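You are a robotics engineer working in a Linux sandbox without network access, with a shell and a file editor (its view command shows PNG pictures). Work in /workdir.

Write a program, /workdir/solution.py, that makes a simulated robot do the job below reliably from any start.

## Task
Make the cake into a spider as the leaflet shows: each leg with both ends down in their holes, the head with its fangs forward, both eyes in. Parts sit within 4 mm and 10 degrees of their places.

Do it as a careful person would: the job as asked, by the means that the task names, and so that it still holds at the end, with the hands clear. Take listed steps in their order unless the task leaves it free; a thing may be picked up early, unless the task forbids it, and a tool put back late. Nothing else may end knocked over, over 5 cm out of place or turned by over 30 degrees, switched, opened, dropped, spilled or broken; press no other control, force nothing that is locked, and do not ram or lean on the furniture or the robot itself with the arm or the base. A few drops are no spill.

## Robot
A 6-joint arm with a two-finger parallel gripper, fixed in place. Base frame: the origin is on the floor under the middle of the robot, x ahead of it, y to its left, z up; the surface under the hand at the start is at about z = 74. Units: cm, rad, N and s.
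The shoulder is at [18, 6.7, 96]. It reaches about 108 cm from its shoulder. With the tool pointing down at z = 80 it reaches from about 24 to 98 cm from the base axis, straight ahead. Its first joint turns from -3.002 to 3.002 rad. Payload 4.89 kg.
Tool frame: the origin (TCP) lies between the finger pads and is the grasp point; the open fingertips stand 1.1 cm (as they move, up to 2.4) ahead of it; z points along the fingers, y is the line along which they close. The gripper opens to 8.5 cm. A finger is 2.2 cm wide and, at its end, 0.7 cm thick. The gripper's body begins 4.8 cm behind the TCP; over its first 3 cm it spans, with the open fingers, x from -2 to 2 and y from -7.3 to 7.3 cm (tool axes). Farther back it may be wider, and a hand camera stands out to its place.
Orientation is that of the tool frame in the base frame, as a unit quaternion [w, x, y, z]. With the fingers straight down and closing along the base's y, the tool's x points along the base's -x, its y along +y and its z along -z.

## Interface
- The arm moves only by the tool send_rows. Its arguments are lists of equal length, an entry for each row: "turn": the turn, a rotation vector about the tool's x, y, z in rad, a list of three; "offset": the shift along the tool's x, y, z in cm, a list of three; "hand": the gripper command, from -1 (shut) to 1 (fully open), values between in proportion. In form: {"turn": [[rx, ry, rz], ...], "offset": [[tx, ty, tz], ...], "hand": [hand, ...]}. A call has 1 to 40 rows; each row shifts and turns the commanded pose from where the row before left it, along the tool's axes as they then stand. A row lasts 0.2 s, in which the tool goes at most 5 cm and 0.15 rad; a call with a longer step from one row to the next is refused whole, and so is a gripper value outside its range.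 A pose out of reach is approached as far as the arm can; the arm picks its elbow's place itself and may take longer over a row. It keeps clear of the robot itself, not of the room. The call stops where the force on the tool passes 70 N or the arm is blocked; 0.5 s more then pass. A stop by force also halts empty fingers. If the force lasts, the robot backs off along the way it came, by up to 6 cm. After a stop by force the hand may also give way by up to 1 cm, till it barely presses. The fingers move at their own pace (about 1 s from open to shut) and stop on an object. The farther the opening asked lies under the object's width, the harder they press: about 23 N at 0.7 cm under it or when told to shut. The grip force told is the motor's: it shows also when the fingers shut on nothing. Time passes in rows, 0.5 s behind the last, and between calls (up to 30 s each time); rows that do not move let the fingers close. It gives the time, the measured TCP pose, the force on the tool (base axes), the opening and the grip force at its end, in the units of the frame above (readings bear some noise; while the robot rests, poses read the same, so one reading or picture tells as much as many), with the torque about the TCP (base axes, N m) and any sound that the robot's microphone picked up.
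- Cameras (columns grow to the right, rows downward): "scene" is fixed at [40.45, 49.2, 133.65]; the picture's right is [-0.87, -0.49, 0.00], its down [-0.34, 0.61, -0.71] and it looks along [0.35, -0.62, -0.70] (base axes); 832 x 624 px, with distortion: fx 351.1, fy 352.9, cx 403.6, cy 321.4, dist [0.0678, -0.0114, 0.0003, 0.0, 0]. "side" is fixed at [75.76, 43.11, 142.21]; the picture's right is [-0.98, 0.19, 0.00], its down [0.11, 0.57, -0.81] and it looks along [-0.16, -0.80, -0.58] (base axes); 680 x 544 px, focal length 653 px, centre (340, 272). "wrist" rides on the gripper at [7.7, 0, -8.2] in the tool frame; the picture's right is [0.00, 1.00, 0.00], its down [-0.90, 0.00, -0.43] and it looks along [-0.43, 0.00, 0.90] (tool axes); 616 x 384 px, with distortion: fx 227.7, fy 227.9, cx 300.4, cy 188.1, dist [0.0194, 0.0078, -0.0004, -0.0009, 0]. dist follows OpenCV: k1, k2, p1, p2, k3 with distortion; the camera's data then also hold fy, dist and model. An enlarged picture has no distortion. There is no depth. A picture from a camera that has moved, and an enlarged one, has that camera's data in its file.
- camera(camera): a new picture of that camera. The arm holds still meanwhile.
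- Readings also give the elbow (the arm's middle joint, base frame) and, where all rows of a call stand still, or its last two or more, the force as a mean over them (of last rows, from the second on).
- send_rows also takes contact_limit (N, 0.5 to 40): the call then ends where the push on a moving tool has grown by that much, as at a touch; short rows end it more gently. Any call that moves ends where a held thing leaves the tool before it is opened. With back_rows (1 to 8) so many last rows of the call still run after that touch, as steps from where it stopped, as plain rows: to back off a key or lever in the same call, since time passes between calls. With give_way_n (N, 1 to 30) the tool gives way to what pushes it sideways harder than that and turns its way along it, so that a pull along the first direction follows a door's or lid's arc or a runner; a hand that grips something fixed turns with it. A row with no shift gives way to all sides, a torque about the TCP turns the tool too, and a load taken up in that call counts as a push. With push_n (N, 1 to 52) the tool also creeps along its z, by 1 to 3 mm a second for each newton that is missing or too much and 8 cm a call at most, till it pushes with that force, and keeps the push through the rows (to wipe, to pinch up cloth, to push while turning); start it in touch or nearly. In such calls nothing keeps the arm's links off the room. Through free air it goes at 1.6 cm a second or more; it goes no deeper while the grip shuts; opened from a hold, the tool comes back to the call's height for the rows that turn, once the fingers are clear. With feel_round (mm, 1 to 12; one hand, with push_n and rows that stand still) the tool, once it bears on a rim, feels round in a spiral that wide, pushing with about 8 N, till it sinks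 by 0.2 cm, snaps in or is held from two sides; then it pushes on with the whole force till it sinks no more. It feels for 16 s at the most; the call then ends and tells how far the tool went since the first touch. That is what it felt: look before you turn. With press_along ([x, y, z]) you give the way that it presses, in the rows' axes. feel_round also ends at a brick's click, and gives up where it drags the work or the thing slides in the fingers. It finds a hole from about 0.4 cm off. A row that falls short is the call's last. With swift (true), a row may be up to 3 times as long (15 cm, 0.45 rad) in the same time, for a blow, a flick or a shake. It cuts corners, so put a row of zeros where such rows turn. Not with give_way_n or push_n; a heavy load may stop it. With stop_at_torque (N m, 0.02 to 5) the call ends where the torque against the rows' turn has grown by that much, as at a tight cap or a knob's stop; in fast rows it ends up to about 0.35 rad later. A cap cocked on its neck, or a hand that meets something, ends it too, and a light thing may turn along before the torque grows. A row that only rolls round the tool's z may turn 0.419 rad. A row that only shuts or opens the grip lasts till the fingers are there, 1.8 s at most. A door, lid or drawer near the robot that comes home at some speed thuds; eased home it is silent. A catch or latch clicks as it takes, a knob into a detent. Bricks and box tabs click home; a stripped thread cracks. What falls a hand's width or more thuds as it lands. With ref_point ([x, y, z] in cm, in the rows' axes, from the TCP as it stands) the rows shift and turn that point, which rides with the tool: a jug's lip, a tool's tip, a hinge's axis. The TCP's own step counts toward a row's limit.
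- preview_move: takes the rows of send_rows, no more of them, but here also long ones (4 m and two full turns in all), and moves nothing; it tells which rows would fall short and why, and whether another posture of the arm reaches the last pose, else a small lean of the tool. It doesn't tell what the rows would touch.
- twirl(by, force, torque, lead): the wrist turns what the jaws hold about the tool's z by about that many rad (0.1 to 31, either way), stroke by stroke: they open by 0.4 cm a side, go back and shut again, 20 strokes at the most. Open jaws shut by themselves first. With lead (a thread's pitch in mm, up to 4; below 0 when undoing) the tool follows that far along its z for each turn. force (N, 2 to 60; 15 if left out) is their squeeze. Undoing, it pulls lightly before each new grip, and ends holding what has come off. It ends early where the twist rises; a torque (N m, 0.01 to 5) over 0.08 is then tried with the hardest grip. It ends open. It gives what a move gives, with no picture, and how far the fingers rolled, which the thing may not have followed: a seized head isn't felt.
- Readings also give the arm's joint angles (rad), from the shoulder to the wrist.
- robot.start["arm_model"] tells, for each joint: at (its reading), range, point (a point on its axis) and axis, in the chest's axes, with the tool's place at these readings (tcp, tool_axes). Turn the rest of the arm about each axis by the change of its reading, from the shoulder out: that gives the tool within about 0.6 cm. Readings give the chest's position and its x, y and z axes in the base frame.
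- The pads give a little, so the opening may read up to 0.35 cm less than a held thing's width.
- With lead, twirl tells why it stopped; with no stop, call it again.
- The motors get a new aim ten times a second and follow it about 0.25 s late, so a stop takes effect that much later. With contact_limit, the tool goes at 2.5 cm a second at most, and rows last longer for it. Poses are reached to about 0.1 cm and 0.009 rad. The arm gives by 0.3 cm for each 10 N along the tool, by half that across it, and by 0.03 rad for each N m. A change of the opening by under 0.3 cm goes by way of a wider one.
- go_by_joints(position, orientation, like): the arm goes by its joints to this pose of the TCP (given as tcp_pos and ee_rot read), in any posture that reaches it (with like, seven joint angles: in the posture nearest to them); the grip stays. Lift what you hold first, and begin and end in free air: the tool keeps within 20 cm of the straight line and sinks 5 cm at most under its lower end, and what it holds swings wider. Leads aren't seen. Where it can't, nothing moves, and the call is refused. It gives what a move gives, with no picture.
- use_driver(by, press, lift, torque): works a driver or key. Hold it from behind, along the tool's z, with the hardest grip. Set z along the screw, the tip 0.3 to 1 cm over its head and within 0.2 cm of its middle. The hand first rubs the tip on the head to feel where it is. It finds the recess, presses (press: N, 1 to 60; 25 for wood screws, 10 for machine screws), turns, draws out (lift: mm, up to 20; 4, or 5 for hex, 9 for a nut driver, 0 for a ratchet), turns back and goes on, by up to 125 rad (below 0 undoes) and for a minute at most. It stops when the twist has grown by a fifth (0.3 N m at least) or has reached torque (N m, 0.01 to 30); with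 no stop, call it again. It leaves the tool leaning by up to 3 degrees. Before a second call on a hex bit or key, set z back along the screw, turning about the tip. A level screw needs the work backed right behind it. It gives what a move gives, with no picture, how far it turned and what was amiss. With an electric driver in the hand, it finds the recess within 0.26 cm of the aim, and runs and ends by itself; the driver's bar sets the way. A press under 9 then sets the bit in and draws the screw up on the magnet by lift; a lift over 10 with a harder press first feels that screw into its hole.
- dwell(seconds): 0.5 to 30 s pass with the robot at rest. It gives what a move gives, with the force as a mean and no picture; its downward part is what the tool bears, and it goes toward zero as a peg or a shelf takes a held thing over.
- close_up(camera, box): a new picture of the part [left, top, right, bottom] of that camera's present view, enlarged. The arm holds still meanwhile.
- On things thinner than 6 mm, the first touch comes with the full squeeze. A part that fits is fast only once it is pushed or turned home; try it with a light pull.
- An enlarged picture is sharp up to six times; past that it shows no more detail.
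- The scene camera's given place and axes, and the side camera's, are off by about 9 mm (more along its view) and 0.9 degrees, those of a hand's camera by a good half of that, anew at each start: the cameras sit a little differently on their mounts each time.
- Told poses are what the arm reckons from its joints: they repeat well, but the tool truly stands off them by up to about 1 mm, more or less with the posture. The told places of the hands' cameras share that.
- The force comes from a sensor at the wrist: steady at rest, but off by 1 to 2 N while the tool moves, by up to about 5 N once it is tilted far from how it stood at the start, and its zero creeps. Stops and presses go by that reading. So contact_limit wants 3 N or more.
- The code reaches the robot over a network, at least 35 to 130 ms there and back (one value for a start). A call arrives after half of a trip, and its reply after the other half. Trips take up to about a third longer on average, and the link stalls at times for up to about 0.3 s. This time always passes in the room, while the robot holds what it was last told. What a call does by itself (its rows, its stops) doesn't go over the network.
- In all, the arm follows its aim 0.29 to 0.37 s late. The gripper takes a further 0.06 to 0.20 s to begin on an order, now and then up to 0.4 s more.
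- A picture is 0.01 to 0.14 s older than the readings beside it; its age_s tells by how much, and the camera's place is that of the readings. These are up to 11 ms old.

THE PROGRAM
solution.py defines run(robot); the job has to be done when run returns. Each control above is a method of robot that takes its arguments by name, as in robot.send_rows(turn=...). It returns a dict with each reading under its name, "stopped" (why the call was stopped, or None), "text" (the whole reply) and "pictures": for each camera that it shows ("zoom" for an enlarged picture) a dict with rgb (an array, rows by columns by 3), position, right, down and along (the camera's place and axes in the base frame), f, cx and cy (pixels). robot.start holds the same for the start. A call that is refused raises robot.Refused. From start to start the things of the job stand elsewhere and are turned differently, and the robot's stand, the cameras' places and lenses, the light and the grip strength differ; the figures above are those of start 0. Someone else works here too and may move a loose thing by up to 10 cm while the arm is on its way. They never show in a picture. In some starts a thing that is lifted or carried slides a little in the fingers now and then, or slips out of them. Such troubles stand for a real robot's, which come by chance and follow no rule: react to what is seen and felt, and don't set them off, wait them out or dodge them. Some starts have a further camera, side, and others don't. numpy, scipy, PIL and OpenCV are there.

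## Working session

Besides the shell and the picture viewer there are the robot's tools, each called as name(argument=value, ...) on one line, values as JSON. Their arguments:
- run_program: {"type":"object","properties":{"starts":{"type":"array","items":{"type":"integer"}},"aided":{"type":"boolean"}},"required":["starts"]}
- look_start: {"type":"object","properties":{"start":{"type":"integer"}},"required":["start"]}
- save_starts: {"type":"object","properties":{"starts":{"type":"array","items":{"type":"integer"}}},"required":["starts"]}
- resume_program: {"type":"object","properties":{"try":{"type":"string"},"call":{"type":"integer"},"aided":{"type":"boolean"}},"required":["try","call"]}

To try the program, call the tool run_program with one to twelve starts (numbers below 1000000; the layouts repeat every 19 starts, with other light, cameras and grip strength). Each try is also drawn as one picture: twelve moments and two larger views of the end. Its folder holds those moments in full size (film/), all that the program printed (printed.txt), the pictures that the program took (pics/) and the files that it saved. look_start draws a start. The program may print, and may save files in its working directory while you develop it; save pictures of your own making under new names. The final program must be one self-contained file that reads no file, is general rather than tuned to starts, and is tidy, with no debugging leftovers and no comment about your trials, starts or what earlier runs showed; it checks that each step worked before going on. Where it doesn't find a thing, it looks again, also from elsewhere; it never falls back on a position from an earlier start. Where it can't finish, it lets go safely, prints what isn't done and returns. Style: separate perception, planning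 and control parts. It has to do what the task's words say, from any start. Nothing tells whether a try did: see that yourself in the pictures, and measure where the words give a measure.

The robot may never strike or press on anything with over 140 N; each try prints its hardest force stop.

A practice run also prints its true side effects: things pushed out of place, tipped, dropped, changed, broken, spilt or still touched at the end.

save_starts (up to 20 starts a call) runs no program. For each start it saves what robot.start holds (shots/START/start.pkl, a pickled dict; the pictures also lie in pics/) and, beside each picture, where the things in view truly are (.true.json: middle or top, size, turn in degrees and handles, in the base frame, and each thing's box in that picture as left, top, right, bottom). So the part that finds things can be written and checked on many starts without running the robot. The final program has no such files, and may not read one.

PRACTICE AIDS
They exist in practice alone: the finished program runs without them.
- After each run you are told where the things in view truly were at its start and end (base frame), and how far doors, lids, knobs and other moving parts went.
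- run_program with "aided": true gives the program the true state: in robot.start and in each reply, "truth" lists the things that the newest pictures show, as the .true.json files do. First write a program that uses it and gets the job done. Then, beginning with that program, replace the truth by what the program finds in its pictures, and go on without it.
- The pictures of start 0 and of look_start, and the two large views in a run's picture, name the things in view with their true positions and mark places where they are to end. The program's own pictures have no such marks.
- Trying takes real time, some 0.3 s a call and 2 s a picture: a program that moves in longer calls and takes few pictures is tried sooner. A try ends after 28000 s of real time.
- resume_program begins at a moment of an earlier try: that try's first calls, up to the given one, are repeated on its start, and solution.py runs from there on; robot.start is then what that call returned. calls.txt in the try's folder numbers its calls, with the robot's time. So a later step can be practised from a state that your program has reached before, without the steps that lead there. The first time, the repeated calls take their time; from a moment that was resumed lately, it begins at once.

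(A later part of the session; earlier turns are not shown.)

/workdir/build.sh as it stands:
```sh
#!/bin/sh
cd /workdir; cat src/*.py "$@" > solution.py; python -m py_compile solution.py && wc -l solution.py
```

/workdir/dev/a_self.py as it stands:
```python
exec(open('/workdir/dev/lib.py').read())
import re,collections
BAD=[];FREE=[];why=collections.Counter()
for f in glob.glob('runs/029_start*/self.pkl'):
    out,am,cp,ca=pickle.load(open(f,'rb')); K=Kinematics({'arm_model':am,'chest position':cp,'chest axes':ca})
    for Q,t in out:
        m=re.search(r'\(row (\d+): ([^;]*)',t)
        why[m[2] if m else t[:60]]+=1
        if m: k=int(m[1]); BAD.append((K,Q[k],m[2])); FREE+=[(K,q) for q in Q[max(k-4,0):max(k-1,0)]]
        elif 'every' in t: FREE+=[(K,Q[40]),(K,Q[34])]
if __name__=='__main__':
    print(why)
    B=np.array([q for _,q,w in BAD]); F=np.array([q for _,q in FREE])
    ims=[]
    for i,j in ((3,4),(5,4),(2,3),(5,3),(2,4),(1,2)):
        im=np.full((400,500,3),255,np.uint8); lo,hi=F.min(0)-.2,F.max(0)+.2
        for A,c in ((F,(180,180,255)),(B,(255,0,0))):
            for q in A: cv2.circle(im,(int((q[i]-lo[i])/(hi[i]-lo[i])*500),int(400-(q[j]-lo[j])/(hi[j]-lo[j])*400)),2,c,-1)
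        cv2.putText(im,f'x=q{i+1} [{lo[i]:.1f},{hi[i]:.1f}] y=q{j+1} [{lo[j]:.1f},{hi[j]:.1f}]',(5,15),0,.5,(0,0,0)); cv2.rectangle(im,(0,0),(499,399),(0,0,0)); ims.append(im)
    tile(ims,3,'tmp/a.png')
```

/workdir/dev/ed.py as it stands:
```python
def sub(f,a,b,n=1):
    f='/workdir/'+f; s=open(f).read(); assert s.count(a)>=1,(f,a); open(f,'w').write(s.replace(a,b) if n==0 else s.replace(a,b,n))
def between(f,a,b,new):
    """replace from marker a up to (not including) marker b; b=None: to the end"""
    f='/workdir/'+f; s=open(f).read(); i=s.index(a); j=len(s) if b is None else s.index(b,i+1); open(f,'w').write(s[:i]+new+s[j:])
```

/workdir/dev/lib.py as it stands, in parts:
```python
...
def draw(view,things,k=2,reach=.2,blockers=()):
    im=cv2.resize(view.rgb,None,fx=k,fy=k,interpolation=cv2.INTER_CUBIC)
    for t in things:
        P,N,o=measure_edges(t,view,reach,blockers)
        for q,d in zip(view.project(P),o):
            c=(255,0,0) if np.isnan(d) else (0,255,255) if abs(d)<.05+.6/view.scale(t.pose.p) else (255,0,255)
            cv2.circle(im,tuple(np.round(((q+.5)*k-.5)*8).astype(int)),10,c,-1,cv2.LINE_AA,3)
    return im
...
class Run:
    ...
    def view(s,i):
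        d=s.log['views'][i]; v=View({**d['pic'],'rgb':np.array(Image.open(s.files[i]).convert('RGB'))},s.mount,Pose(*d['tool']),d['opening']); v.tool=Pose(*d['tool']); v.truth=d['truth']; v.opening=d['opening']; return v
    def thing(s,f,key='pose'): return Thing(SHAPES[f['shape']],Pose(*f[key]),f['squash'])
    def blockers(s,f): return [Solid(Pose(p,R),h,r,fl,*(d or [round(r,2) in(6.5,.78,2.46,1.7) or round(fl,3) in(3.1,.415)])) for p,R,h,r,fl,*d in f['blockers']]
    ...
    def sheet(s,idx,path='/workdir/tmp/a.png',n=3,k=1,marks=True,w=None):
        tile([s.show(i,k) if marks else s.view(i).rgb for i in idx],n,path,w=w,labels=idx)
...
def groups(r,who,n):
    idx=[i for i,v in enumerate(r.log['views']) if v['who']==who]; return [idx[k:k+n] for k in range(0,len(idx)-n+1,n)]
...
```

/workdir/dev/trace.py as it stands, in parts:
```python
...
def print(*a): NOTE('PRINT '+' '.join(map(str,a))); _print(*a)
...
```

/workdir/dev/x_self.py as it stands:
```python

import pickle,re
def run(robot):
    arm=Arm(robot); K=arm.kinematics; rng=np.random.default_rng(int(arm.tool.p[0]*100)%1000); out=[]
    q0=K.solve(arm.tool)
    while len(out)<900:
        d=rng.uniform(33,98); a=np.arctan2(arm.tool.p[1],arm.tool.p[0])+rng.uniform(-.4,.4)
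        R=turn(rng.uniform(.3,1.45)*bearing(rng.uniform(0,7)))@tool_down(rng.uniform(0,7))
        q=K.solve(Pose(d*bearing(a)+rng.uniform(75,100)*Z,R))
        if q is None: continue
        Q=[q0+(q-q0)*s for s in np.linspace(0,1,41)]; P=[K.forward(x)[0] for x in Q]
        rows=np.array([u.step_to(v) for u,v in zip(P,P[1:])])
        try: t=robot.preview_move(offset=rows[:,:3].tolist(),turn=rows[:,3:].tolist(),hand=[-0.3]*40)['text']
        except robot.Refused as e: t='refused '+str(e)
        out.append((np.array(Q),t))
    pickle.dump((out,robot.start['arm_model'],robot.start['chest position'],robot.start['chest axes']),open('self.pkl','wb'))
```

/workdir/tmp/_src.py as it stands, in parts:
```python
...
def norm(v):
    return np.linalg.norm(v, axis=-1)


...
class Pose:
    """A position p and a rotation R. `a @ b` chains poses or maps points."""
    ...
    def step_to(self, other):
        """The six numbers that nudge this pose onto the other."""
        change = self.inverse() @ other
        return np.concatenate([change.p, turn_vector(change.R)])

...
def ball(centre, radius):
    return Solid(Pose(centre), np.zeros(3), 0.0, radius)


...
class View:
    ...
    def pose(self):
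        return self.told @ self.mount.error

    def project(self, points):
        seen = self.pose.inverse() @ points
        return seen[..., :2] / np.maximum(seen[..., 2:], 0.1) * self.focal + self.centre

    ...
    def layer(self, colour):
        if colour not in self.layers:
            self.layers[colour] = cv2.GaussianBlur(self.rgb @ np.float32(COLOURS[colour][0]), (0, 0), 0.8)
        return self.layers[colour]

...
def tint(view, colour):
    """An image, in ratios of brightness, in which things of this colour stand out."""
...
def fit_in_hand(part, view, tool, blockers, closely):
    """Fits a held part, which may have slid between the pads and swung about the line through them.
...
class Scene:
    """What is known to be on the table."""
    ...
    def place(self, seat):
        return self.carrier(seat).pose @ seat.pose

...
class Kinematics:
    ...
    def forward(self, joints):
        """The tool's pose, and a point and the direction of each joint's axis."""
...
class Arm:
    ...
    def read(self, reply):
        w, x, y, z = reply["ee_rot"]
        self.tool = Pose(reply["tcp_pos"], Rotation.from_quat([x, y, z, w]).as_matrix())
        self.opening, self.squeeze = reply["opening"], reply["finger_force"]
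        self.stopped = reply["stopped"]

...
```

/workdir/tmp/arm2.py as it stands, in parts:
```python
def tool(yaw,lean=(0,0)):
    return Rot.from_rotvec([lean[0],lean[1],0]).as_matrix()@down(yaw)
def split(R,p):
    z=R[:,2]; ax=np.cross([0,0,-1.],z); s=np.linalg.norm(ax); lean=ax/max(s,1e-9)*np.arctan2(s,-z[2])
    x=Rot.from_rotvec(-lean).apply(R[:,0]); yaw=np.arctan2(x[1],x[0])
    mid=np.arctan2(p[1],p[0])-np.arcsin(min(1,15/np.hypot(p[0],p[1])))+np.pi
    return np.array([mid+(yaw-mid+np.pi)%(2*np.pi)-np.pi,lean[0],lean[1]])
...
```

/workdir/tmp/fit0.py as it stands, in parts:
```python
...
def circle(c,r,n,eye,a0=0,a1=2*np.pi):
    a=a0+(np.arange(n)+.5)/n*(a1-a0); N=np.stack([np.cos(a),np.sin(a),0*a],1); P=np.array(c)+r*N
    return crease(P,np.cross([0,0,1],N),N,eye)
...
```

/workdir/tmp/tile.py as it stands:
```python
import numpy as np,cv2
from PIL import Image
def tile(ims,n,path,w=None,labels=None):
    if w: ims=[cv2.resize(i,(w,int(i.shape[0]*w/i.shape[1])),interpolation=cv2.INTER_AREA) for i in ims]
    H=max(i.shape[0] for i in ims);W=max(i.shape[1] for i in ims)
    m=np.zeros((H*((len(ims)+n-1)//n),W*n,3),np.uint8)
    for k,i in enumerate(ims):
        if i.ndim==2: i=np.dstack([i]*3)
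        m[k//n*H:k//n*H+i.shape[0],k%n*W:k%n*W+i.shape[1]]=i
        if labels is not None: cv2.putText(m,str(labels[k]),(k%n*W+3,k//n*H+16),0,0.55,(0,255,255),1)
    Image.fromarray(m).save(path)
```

View /workdir/tmp/a.png

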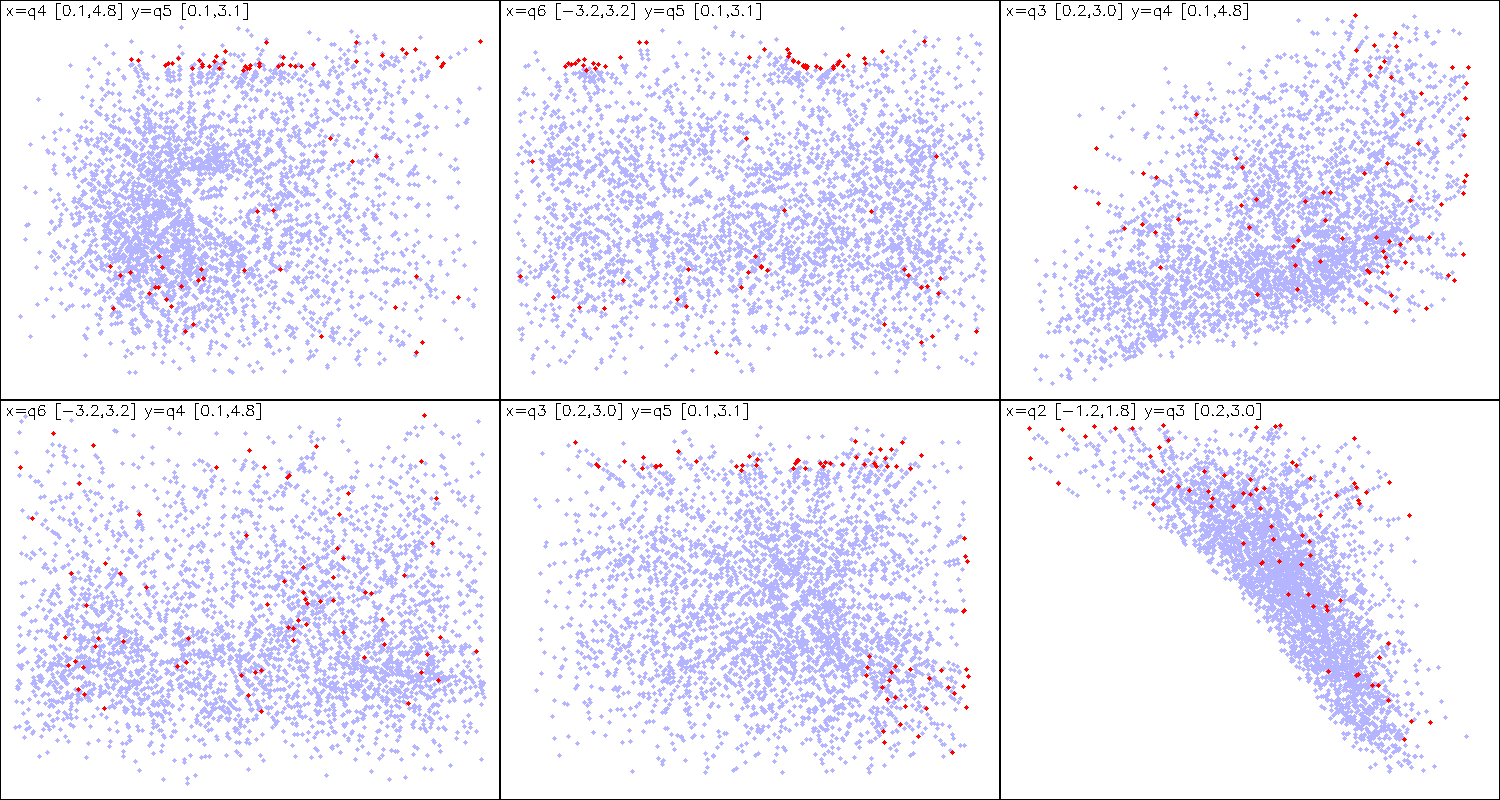

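```bash
cd /workdir && python - <<'E'
exec(open('dev/a_self.py').read().split("if __name__")[0])
for K,q,w in sorted(BAD,key=lambda b:b[1][0]):
    if q[4]<2.55: t,P,A=K.forward(q); print(np.round(q,2),'tcp',np.round(t.p),'wrist',np.round(P[3]))
F=np.array([q for _,q in FREE]); print(np.round(F[np.argsort(F[:,0])[:25]],2))
E
```

```text
[-2.02  0.21  2.25  1.6   1.09  0.15] tcp [ 18. -32.  86.] wrist [ -8. -31. 107.]
[-2.01  0.27  2.34  1.82  0.62  2.91] tcp [ 24. -40.  86.] wrist [ -7. -29. 103.]
[-2.    0.08  2.24  1.2   1.03  2.04] tcp [ 22. -27.  94.] wrist [ -7. -29. 112.]
[-1.98 -0.23  2.66  2.38  1.08  0.22] tcp [ 19. -33.  86.] wrist [  0. -15. 108.]
[-1.97  0.31  2.33  1.57  0.95  2.19] tcp [ 24. -29.  84.] wrist [ -6. -30. 102.]
[-1.96  0.31  2.43  1.9   0.67  1.72] tcp [ 27. -34.  83.] wrist [ -4. -26. 100.]
[-1.95 -0.28  2.59  1.99  1.02  2.44] tcp [ 23. -29.  88.] wrist [  0. -16. 110.]
[-1.93  0.4   2.37  1.94  1.   -1.62] tcp [ 23. -31.  78.] wrist [ -4. -29.  99.]
[-1.93  0.16  2.46  1.69  0.81 -0.81] tcp [ 28. -28.  86.] wrist [ -3. -25. 104.]
[-1.92 -0.21  2.49  1.98  1.08 -0.78] tcp [ 21. -31.  89.] wrist [ -0. -20. 112.]
[-1.9   0.59  2.53  3.12  0.58  2.35] tcp [ 27. -44.  79.] wrist [ -1. -23.  92.]
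[-1.89 -0.05  2.36  1.64  0.86 -0.93] tcp [ 26. -31.  92.] wrist [ -2. -26. 112.]
[-1.88 -0.26  2.26  1.57  1.18  0.07] tcp [ 20. -30.  96.] wrist [ -1. -24. 121.]
[-1.87 -0.11  2.38  1.3   1.06 -0.02] tcp [ 26. -20.  93.] wrist [ -1. -24. 113.]
[-1.78 -1.    2.78  1.78  0.95  2.28] tcp [ 30. -18.  91.] wrist [  6.  -3. 111.]
[-1.61  0.93  2.72  4.02  0.47 -0.43] tcp [ 40. -30.  81.] wrist [  6. -15.  87.]
[-1.59  0.93  2.4   4.42  0.87 -2.52] tcp [ 34. -48.  83.] wrist [  6. -27.  83.]
[-1.58 -0.49  2.79  2.66  1.52  0.44] tcp [ 20. -28.  89.] wrist [  7.  -9. 108.]
[-1.33  1.    2.34  4.09  0.54  2.2 ] tcp [ 50. -34.  78.] wrist [ 13. -27.  80.]
[-1.2   0.46  2.8   3.83  0.8  -2.18] tcp [ 46. -19.  86.] wrist [ 12. -13.  95.]
[-1.15 -0.83  2.4   1.1   1.1   0.15] tcp [ 31.   4. 101.] wrist [ 10.  -7. 125.]
[-1.11 -0.67  2.73  1.48  0.9   2.42] tcp [34.  7. 89.] wrist [ 10.  -7. 111.]
[-1.08 -1.    2.58  1.14  0.79 -1.86] tcp [35. 10. 99.] wrist [  8.  -3. 119.]
[-1.06 -0.17  2.7   1.53  0.94 -0.12] tcp [32. 10. 87.] wrist [ 14. -13. 106.]
[-0.92 -0.62  2.8   2.72  1.08  1.98] tcp [42. -6. 95.] wrist [ 11.  -6. 108.]
[-0.76 -0.39  2.79  3.2   2.05 -0.04] tcp [ 31. -21.  99.] wrist [ 14.  -7. 106.]
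[-0.64  0.49  2.81  4.02  1.03 -2.95] tcp [50. -0. 86.] wrist [17. -8. 95.]
[-0.59 -0.81  2.78  2.51  1.51  1.56] tcp [36. -2. 94.] wrist [ 11.  -2. 110.]
[-0.51  0.35  2.79  3.65  1.91  2.39] tcp [ 38. -12.  82.] wrist [19. -6. 97.]
[ 0.03 -0.21  2.8   3.41  1.88 -2.79] tcp [41.  7. 96.] wrist [ 18.   1. 104.]
[[-2.2  -0.98  2.72  1.78  0.87 -1.22]
 [-2.11 -0.98  2.51  1.    0.91  1.92]
 [-2.08 -0.52  2.77  1.92  0.86  2.31]
 [-2.07 -0.6   2.61  2.04  0.94 -0.87]
 [-2.05 -0.33  2.67  1.98  0.83 -1.45]
 [-2.03 -0.83  2.59  1.8   0.98 -1.19]
 [-2.   -0.39  2.63  1.97  0.64  0.2 ]
 [-1.98  0.2   2.23  1.61  1.12  0.09]
 [-1.96  0.26  2.31  1.82  0.67  2.7 ]
 [-1.96  0.07  2.15  1.63  0.74  1.64]
 [-1.96 -0.79  2.61  1.18  0.68 -0.86]
 [-1.95  0.08  2.22  1.24  1.06  1.87]
 [-1.95  0.19  2.22  1.62  1.13  0.06]
 [-1.95 -0.83  2.41  1.14  1.01  1.47]
 [-1.95 -0.04  2.61  1.65  0.86 -1.99]
 [-1.95  0.07  2.14  1.37  1.25 -1.57]
 [-1.94  0.25  2.3   1.83  0.69  2.6 ]
 [-1.93 -0.45  2.63  1.92  0.97  1.81]
 [-1.93 -0.22  2.61  2.35  1.1   0.14]
 [-1.93  0.19  2.21  1.63  1.14  0.02]
 [-1.93  0.08  2.21  1.25  1.08  1.78]
 [-1.92 -0.51  2.5   2.01  1.04 -0.9 ]
 [-1.91  0.24  2.29  1.83  0.72  2.5 ]
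 [-1.91  0.29  2.3   1.59  0.98  2.  ]
 [-1.91  0.29  2.4   1.9   0.72  1.58]]
```

```bash
cd /workdir && python - <<'E'
import sys; sys.path.insert(0,'dev')
from ed import *
sub('dev/x_self.py',"d=rng.uniform(33,98); a=np.arctan2(arm.tool.p[1],arm.tool.p[0])+rng.uniform(-.4,.4)","d=rng.uniform(38,85); a=rng.uniform(-1.75,-1.1)")
sub('dev/x_self.py',"rng.uniform(.3,1.45)","rng.uniform(0,1.15)")
sub('dev/x_self.py',"<900","<350")
sub('dev/x_self.py',"if q is None:","if q is None or q[4]>2.55 or q[0]>-1.65:")
E
./build.sh dev/x_self.py
```

```text
1743 solution.py
```

run_program(starts=[11,33], aided=true)

```text
start 11: the program ran to its end; ended at 24 s after 350 calls; force stops 0; side effects: none; picture: runs/030_start11/film.png
truly, at the start (base frame, cm): long chocolate leg middle [86.9, -8.4, 80.2], turned 111.0 degrees; short chocolate leg middle [82.7, -10.9, 79.6], turned 111.0 degrees; long chocolate leg middle [78.0, -11.8, 80.2], turned 111.0 degrees; short chocolate leg middle [73.8, -14.3, 79.6], turned 111.0 degrees; long chocolate leg middle [49.4, -57.0, 80.2], turned 141.0 degrees; short chocolate leg middle [47.0, -61.3, 79.6], turned 141.0 degrees; long chocolate leg middle [43.4, -64.5, 80.2], turned 141.0 degrees; short chocolate leg middle [40.9, -68.7, 79.6], turned 141.0 degrees; chocolate spider head middle [20.3, -60.9, 75.9], turned -107.0 degrees; sugar eye middle [38.0, -74.2, 75.5], turned -146.0 degrees; sugar eye middle [43.9, -53.1, 75.0], turned 43.0 degrees; drying block middle [80.0, -10.5, 77.1], turned -159.0 degrees
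truly, at the end (base frame, cm): long chocolate leg middle [86.9, -8.4, 80.2], turned 111.0 degrees; short chocolate leg middle [82.7, -10.9, 79.6], turned 111.0 degrees; long chocolate leg middle [78.0, -11.8, 80.2], turned 111.0 degrees; short chocolate leg middle [73.8, -14.3, 79.6], turned 111.0 degrees; long chocolate leg middle [49.4, -57.0, 80.2], turned 141.0 degrees; short chocolate leg middle [47.0, -61.3, 79.6], turned 141.0 degrees; long chocolate leg middle [43.4, -64.5, 80.2], turned 141.0 degrees; short chocolate leg middle [40.9, -68.7, 79.6], turned 141.0 degrees; chocolate spider head middle [20.3, -60.9, 75.9], turned -107.0 degrees; sugar eye middle [38.0, -74.2, 75.5], turned -146.0 degrees; sugar eye middle [43.9, -53.1, 75.0], turned 43.0 degrees; drying block middle [80.0, -10.5, 77.1], turned -159.0 degrees

start 33: the program ran to its end; ended at 24 s after 350 calls; force stops 0; side effects: none; picture: runs/030_start33/film.png
truly, at the start (base frame, cm): long chocolate leg middle [69.1, -8.6, 80.2], turned 166.0 degrees; short chocolate leg middle [68.7, -13.5, 79.6], turned 166.0 degrees; long chocolate leg middle [66.7, -17.9, 80.2], turned 166.0 degrees; short chocolate leg middle [66.3, -22.8, 79.6], turned 166.0 degrees; long chocolate leg middle [34.2, -58.6, 80.2], turned 127.0 degrees; short chocolate leg middle [30.9, -62.2, 79.6], turned 127.0 degrees; long chocolate leg middle [26.5, -64.4, 80.2], turned 127.0 degrees; short chocolate leg middle [23.2, -67.9, 79.6], turned 127.0 degrees; chocolate spider head middle [20.9, -53.0, 76.7], turned -138.0 degrees; sugar eye middle [14.4, -46.4, 75.5], turned 115.0 degrees; sugar eye middle [29.7, -45.7, 75.5], turned 133.0 degrees; cake board middle [46.8, -36.9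, 78.4], turned -135.0 degrees; drying block middle [66.8, -15.5, 77.1], turned -104.0 degrees; leaflet middle [65.7, -51.8, 87.3], turned -134.0 degrees; marker cap middle [74.8, 4.8, 74.5], turned 25.0 degrees
truly, at the end (base frame, cm): long chocolate leg middle [69.1, -8.6, 80.2], turned 166.0 degrees; short chocolate leg middle [68.7, -13.5, 79.6], turned 166.0 degrees; long chocolate leg middle [66.7, -17.9, 80.2], turned 166.0 degrees; short chocolate leg middle [66.3, -22.8, 79.6], turned 166.0 degrees; long chocolate leg middle [34.2, -58.6, 80.2], turned 127.0 degrees; short chocolate leg middle [30.9, -62.2, 79.6], turned 127.0 degrees; long chocolate leg middle [26.5, -64.4, 80.2], turned 127.0 degrees; short chocolate leg middle [23.2, -67.9, 79.6], turned 127.0 degrees; chocolate spider head middle [20.9, -53.0, 76.7], turned -138.0 degrees; sugar eye middle [14.4, -46.4, 75.5], turned 115.0 degrees; sugar eye middle [29.7, -45.7, 75.5], turned 133.0 degrees; cake board middle [46.8, -36.9, 78.4], turned -135.0 degrees; drying block middle [66.8, -15.5, 77.1], turned -104.0 degrees; leaflet middle [65.7, -51.8, 87.3], turned -134.0 degrees; marker cap middle [74.8, 4.8, 74.5], turned 25.0 degrees
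```

```bash
cd /workdir && python - <<'E'
exec(open('dev/a_self.py').read().split("if __name__")[0].replace('029','030'))
print(why)
B=np.array([q for _,q,w in BAD]); F=np.array([q for _,q in FREE]); ims=[]
for i,j in ((0,1),(0,2)):
    im=np.full((400,500,3),255,np.uint8); lo,hi=F.min(0)-.2,F.max(0)+.2
    for A,c in ((F,(180,180,255)),(B,(255,0,0))):
        for q in A: cv2.circle(im,(int((q[i]-lo[i])/(hi[i]-lo[i])*500),int(400-(q[j]-lo[j])/(hi[j]-lo[j])*400)),2,c,-1)
    cv2.putText(im,f'x=q{i+1} [{lo[i]:.2f},{hi[i]:.2f}] y=q{j+1} [{lo[j]:.1f},{hi[j]:.1f}]',(5,15),0,.5,(0,0,0)); ims.append(im)
print(np.round(B[np.argsort(-B[:,0])[:10]],2))
ims.append(np.array(Image.open('runs/027_start35/pics/000_side.png').convert('RGB')))
tile(ims,3,'tmp/a.png',w=500)
E
```

```text
Counter({'every row is in reach': 477, "the arm would meet the robot's body": 223})
[[-1.86 -0.22  2.26  2.23  1.51  1.89]
 [-1.87  0.07  2.44  2.23  0.79 -0.5 ]
 [-1.87 -0.15  2.4   2.33  0.85 -1.48]
 [-1.87  0.13  2.47  2.77  1.28 -1.6 ]
 [-1.87  0.19  2.6   3.37  0.83  1.3 ]
 [-1.88 -0.14  2.29  2.25  1.51 -0.91]
 [-1.88 -0.06  2.5   3.01  1.78 -0.42]
 [-1.88  0.08  2.45  3.09  1.3  -2.47]
 [-1.88 -0.25  2.33  2.17  1.13  0.25]
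 [-1.88  0.36  2.54  3.47  1.28 -0.29]]
```

View /workdir/tmp/a.png

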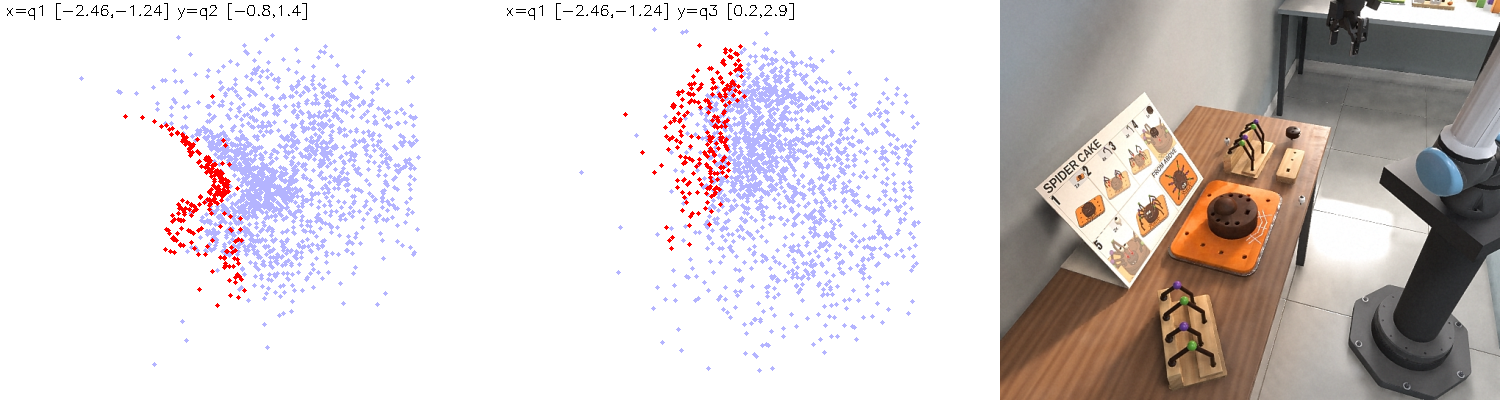

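```bash
cd /workdir && grep -n -A75 "^== front left long leg t=282" runs/027_start2/trace.txt | cut -c1-150 | grep -v opening | head -60; python - <<'E'
exec(open('dev/lib.py').read())
r=Run('027_start2'); r.sheet([49,50,51,52,55,57],k=1)
for i in range(48,60):
    T=[t for t in r.log['views'][i]['truth'] if 'long' in t['name'] and t['centre'][2]>80.25]
    print(i,[(t['centre'],t['yaw'],t['tilt'],t['foot_top_z']) for t in T])
E
```

```text
100:== front left long leg t=282.1 call=153 from [ 39.3 -46.1  84.9] lean=26
102-  fit confirm long leg v46 q=0.96 d=[ 0.07 -0.01  0.  ] r=[-0.  -0.   0.1]
103-  creep(0.5, 4.0) left=[-0.07 -0.01 -0.03] rot=0.2 f=[1.0, 2.0, -0.2] sq=0.0
104-  creep(0.3, 4.0) left=[ 0.08 -0.01 -0.03] rot=0.4 f=[0.2, 2.5, 0.0] sq=0.0
106-  mean squeeze 0.58
107-  held long leg v47 q=0.91 d=[0. 0. 0.] r=[0. 0. 0.] z=87.32
108-  held long leg v48 q=0.86 d=[0. 0. 0.] r=[0. 0. 0.] z=97.57
109-  fit watch_place cake board v48 q=0.83 d=[0.04 0.01 0.01] r=[-0.  0. -0.]
110-  held long leg v49 q=0.89 d=[-0.01 -0.05  0.  ] r=[ 0.4  1.  -0.2] z=88.36
111-  fit watch_place cake board v49 q=0.93 d=[0.02 0.03 0.  ] r=[0. 0. 0.]
112-  creep(0.3, 4.0) left=[0.04 0.01 0.  ] rot=0.4 f=[0.3, 2.2, -0.9] sq=0.5
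113-  creep(0.2, 4.0, 0.0) left=[-0.08  0.    0.04] rot=0.2 f=[0.6, 1.9, -0.1] sq=0.7
114-  held long leg v50 q=0.84 d=[ 0.01 -0.04  0.6 ] r=[ 0.2 -0.6  0.2] z=85.43
115-  fit watch_place cake board v50 q=0.89 d=[-0.01  0.01  0.  ] r=[-0. -0.  0.]
116-  lower drop=0.0 stir=0.0 ok=False off=[-0.1   0.04  0.54]
117-  held long leg v51 q=0.83 d=[-0.    0.01 -0.02] r=[0.  1.1 0.2] z=88.39
118-  fit watch_place cake board v51 q=0.93 d=[-0.01  0.01  0.  ] r=[ 0.  0. -0.]
119-  creep(0.3, 4.0) left=[ 0.01  0.01 -0.02] rot=0.3 f=[0.2, 1.8, -0.7] sq=0.7
120-  creep(0.08, 4.0, 0.1) left=[ 0.04 -0.1   0.03] rot=0.3 f=[0.5, 1.3, -0.3] sq=0.2
121-  held long leg v52 q=0.70 d=[ 0.  -0.   0.8] r=[-0.5 -1.3  0.1] z=85.61
122-  fit watch_place cake board v52 q=0.91 d=[-0.01  0.    0.  ] r=[-0.  0.  0.]
123-  lower drop=0.0 stir=0.1 ok=False off=[ 0.03 -0.1   0.73]
124-  held long leg v53 q=0.67 d=[0. 0. 0.] r=[0. 0. 0.] z=88.35
125-  fit watch_place cake board v53 q=0.91 d=[-0.03 -0.03  0.  ] r=[0. 0. 0.]
126-  creep(0.3, 4.0) left=[-0.04  0.01  0.03] rot=0.1 f=[0.2, 1.5, -0.8] sq=0.5
127-  creep(0.08, 4.0, 0.2) left=[0.06 0.04 0.02] rot=0.2 f=[0.3, 1.5, -1.1] sq=0.7
128-  held long leg v54 q=0.95 d=[-0.01 -0.02  0.91] r=[-0.5 -2.7  0.3] z=85.72
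129-  fit watch_place cake board v54 q=0.94 d=[ 0.03  0.01 -0.  ] r=[-0. -0.  0.]
130-  lower drop=0.0 stir=0.2 ok=False off=[0.07 0.06 0.83]
131-  held long leg v55 q=0.89 d=[-0.   -0.01  0.02] r=[-0.   2.8  0.6] z=88.41
132-  fit watch_place cake board v55 q=0.93 d=[ 0.03 -0.01  0.  ] r=[-0.  0.  0.]
133-  held long leg v56 q=0.89 d=[0.   0.02 0.01] r=[-0.  -0.2 -0. ] z=88.42
134-  fit watch_place cake board v56 q=0.90 d=[-0.03  0.01  0.  ] r=[-0.  0. -0.]
135-  creep(0.3, 4.0) left=[ 0.02 -0.05 -0.  ] rot=0.4 f=[0.4, 1.5, -1.0] sq=0.2
136-  creep(0.08, 4.0, 0.2) left=[ 0.01  0.02 -0.  ] rot=0.2 f=[0.8, 1.9, -0.4] sq=0.2
137-  held long leg v57 q=0.83 d=[ 0.   -0.01  0.78] r=[-0.2 -1.3  0.2] z=85.57
138-  fit watch_place cake board v57 q=0.85 d=[ 0.04 -0.01  0.  ] r=[-0. -0.  0.]
139-  lower drop=0.0 stir=0.2 ok=False off=[0.01 0.03 0.68]
140-  held long leg v58 q=0.83 d=[ 0.    0.02 -0.01] r=[-0.2 -0.9  0.3] z=88.41
141-  fit watch_place cake board v58 q=0.95 d=[ 0.01 -0.01 -0.  ] r=[0. 0. 0.]
142-  creep(0.3, 4.0) left=[ 0.01 -0.01  0.02] rot=0.3 f=[0.4, 2.2, -0.9] sq=0.3
143-  creep(0.08, 4.0, 0.2) left=[ 0.07 -0.   -0.03] rot=0.3 f=[0.6, 2.3, -0.7] sq=0.0
144-  held long leg v59 q=0.88 d=[-0.01 -0.03  1.3 ] r=[-0.3 -5.2 -0.1] z=86.06
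145-  fit watch_place cake board v59 q=0.87 d=[ 0.01  0.01 -0.  ] r=[-0. -0. -0.]
146-  lower drop=0.0 stir=0.2 ok=False off=[0.06 0.03 1.17]
147-  held long leg v60 q=0.89 d=[ 0.02 -0.01 -0.12] r=[-0.1 -6.4 -0. ] z=88.27
148-  fit watch_place cake board v60 q=0.92 d=[ 0.05 -0.01 -0.  ] r=[-0. -0.  0.]
149-  held long leg v61 q=0.89 d=[ 0.01  0.01 -0.13] r=[-0.1 -5.2 -0.2] z=88.23
150-  fit watch_place cake board v61 q=0.86 d=[-0.04 -0.04  0.  ] r=[-0. -0. -0.]
151-  held long leg v62 q=0.87 d=[ 0.01 -0.01 -0.13] r=[-0.1 -4.3 -0.1] z=88.35
152-  fit watch_place cake board v62 q=0.83 d=[0.02 0.02 0.  ] r=[-0. -0.  0.]
153-PRINT front left long leg: the front left long leg does not go in
154-  creep(0.1, 4.0) left=[ 0.03  0.03 -0.01] rot=0.4 f=[0.7, 2.2, -0.1] sq=0.0
156-  fit spot_stand topper stand v63 q=1.00 d=[-0.14  0.01  0.01] r=[0. 0. 1.]
157-survey: long leg [84.4  6.6 84.9] t0; long leg [ 38.2 -44.9  86.1] t6; long leg [79.2 -1.4 84.9] t0; head [ 37.2 -63.2  76.8] t0; eye [ 26.7 -35. 
158-  fit inspect long leg v75 q=0.86 d=[ 0.   -0.01  0.03] r=[-0.1 -0.2  0.2]
159-inspect: long leg [ 38.18 -44.92  86.08] t6
160-== front left long leg t=464.0 call=246 from [ 38.2 -44.9  86.1] lean=26
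162-  fit confirm long leg v78 q=0.99 d=[ 0.02 -0.01 -0.02] r=[0.1 0.2 0. ]
163-  creep(0.5, 4.0) left=[-0.03  0.03 -0.01] rot=0.2 f=[0.8, 3.1, -0.9] sq=0.1
48 [([51.6, -23.9, 92.9], -168.0, 1, [87.5, 98.3])]
49 [([51.7, -25.0, 83.7], -168.0, 1, [78.3, 89.1])]
50 [([51.6, -23.9, 80.5], -167.0, 2, [75.0, 86.1])]
51 [([52.0, -24.9, 83.6], -167.0, 2, [78.1, 89.0])]
52 []
53 [([51.9, -24.9, 83.0], -166.0, 2, [77.5, 88.4])]
54 [([51.4, -23.9, 81.1], -167.0, 3, [75.5, 86.7])]
55 [([51.7, -25.0, 83.8], -167.0, 5, [78.1, 89.5])]
56 [([51.5, -25.0, 83.8], -168.0, 2, [78.2, 89.3])]
57 []
58 [([51.8, -25.0, 83.0], -167.0, 2, [77.6, 88.5])]
59 [([51.6, -23.8, 81.3], -167.0, 4, [75.6, 87.0])]
```

View /workdir/tmp/a.png

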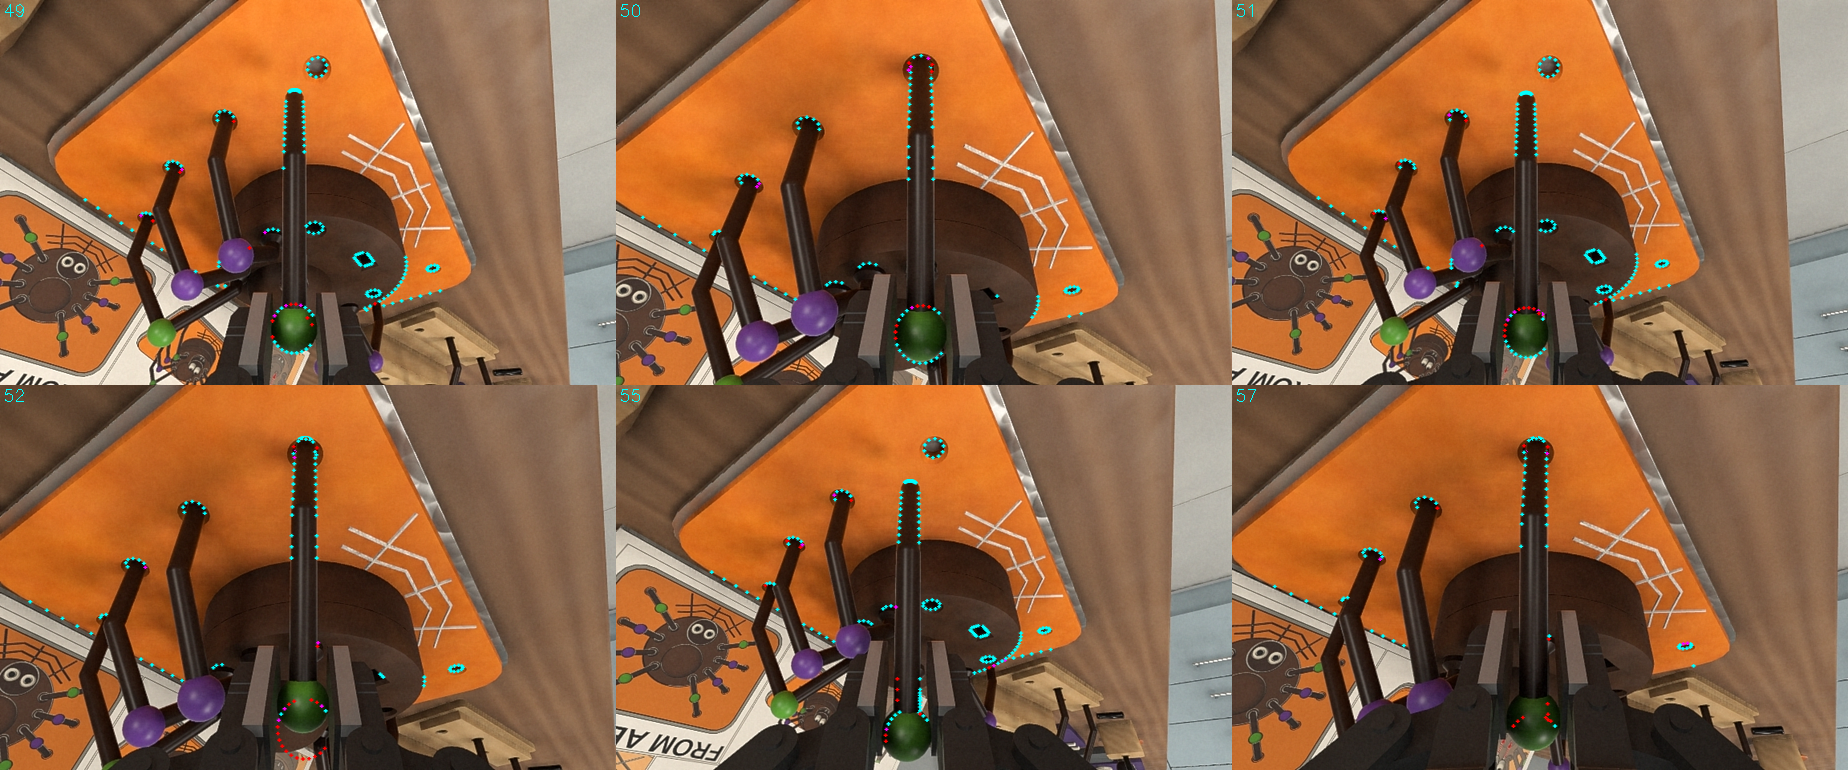

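```bash
cd /workdir && grep -E "^survey|inspect|PRINT" runs/027_start36/trace.txt | cut -c1-600 | sed -e 's/[a-z]* leg \[[^]]*\] t0; //g'; python - <<'E'
exec(open('dev/lib.py').read())
r=Run('027_start36'); g=groups(r,'inspect',3)[0]; r.sheet(g,k=1)
print([(f['who'],round(f['q'],2),np.round(f['pose'][0],1)) for f in r.fits if g[0] in f['views']])
E
```

```text
survey: head [ 58.  -46.1  79.6] t86; eye [ 36.2 -47.6  75.9] t0; eye [ 20.7 -59.1  75.9] t0 stand=True
  fit inspect head v67 q=0.00 d=[0. 0. 0.] r=[0. 0. 0.]
PRINT head: no head where it was seen
survey: head [ 31.5 -70.4  76.2] t45; eye [ 36.2 -47.6  75.9] t0; eye [ 20.7 -59.1  75.9] t0 stand=True
  fit inspect head v82 q=0.92 d=[0.01 0.11 0.06] r=[-1.1 -1.2  0. ]
inspect: head [ 31.54 -70.36  76.29] t44
  fit inspect eye v93 q=0.96 d=[-0.01 -0.01  0.1 ] r=[-0.  -0.2 -0.6]
inspect: eye [ 36.23 -47.59  75.91] t0
  fit inspect eye v101 q=0.93 d=[-0.02  0.02  0.1 ] r=[ 0.  -0.   0.4]
inspect: eye [ 20.71 -59.03  75.91] t0
PRINT The spider is complete.
[('inspect', np.float64(0.0), array([ 58. , -46.1,  79.6]))]
```

View /workdir/tmp/a.png

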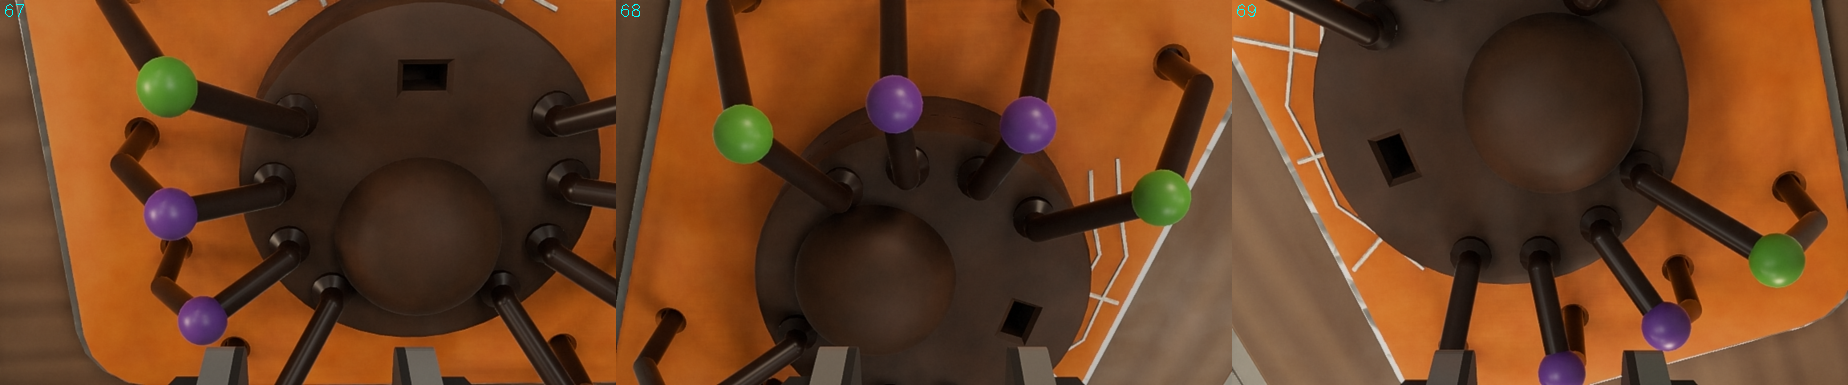

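```bash
cd /workdir && cat > dev/t_low.py <<'E'
exec(open('/workdir/dev/lib.py').read())
rows=[]
for d in sorted(glob.glob('runs/02[57]_start*')):
    r=Run(d.split('/')[-1]); bf=[f for f in r.fits if f['who']=='begin']
    if not bf: continue
    sc=Scene(r.thing(bf[-1]))
    for f in r.fits:
        if f['who']=='fit_in_hand' and 'leg' in f['shape']:
            p=Pose(*f['prior']); seat=min(sc.seats,key=lambda s:norm(sc.place(s).p-p.p) if s.carrier=='board' else 99); place=sc.place(seat)
            if norm(place.p-p.p)>1: continue
            v=r.view(f['views'][0]); th=r.thing(f,'prior'); B=r.blockers(f)+[ball(place@th.shape.foot+.8*Z,1.0)]
            q=fit_in_hand(th,v,v.tool,B,True)
            T=[t for t in v.truth if 'chocolate leg' in t['name'] and norm((np.array(t['centre'])-place.p)[:2])<1]
            tz=T[0]['foot_top_z'][1]-(85.57 if 'long' in f['shape'] else 84.47) if T else np.nan
            o=place.step_to(th.pose); o0=place.step_to(Pose(*f['pose'])); rows.append((tz,o0[2],o[2],q,norm(o[:2])))
            if max(abs(o[2]),abs(o0[2]),np.nan_to_num(tz))>.25 or q<.7: print(d[5:],f['views'],'true %.2f old %.2f new %.2f q %.2f lat %.2f'%rows[-1],'ang %.1f'%np.degrees(norm(o[3:])))
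R=np.array(rows); print(len(R),np.nanmean(R,0),np.nanstd(R,0))
E
python dev/t_low.py
```

```text
025_start25 [22] true 0.33 old 0.26 new 1.22 q 0.81 lat 0.05 ang 4.6
025_start25 [37] true -0.07 old -0.11 new 1.20 q 0.77 lat 0.06 ang 4.4
025_start25 [50] true 0.03 old 0.60 new -0.01 q 0.84 lat 0.12 ang 0.6
025_start26 [22] true 0.43 old 0.61 new 1.25 q 0.73 lat 0.05 ang 4.4
025_start26 [24] true 1.33 old 0.97 new 0.97 q 0.85 lat 0.13 ang 3.0
025_start26 [67] true 0.33 old 0.27 new 0.28 q 0.89 lat 0.10 ang 0.5
025_start31 [32] true 0.03 old 0.70 new -0.13 q 0.77 lat 0.05 ang 0.3
027_start11 [56] true 0.53 old 0.49 new 1.16 q 0.70 lat 0.03 ang 3.3
027_start2 [50] true 0.53 old 0.54 new 1.20 q 0.69 lat 0.14 ang 2.9
027_start2 [52] true 0.03 old 0.73 new -0.01 q 0.81 lat 0.12 ang 1.1
027_start2 [54] true 1.13 old 0.83 new 1.18 q 0.84 lat 0.05 ang 4.1
027_start2 [57] true 0.03 old 0.68 new 1.16 q 0.89 lat 0.03 ang 3.7
027_start2 [59] true 1.43 old 1.17 new 1.17 q 0.88 lat 0.04 ang 4.9
027_start36 [32] true 0.03 old 0.80 new -0.02 q 0.74 lat 0.06 ang 0.5
027_start36 [40] true 0.03 old -0.22 new 1.10 q 0.72 lat 0.17 ang 4.3
180 [0.058 0.045 0.068 0.885 0.062] [0.181 0.191 0.27  0.059 0.033]
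```

```bash
cd /workdir && python - <<'E'
exec(open('dev/lib.py').read())
ims=[]
for n,i in (('027_start2',52),('027_start2',57),('025_start25',37),('027_start36',40),('025_start25',22),('025_start31',32)):
    r=Run(n); v=r.view(i); f=[f for f in r.fits if f['who']=='fit_in_hand' and f['views']==[i]][0]; th=r.thing(f,'prior')
    c=np.int32(v.project(th.pose.p)); col=th.shape.colour
    lay=v.layer(col); L=np.clip(lay*3+100,0,255).astype(np.uint8); t=np.clip(tint(v,col)*300,0,255).astype(np.uint8)
    crop=lambda im:cv2.resize(cv2.getRectSubPix(im,(130,150),(float(c[0]),float(c[1]))),None,fx=2,fy=2)
    d=draw(v,[th],1,.4,r.blockers(f)); d[v.clear==0]//=2
    ims.append(np.vstack([crop(d),crop(np.dstack([L]*3)),crop(np.dstack([t]*3))]))
tile(ims,6,'tmp/a.png')
E
```

```text
(no output)
```

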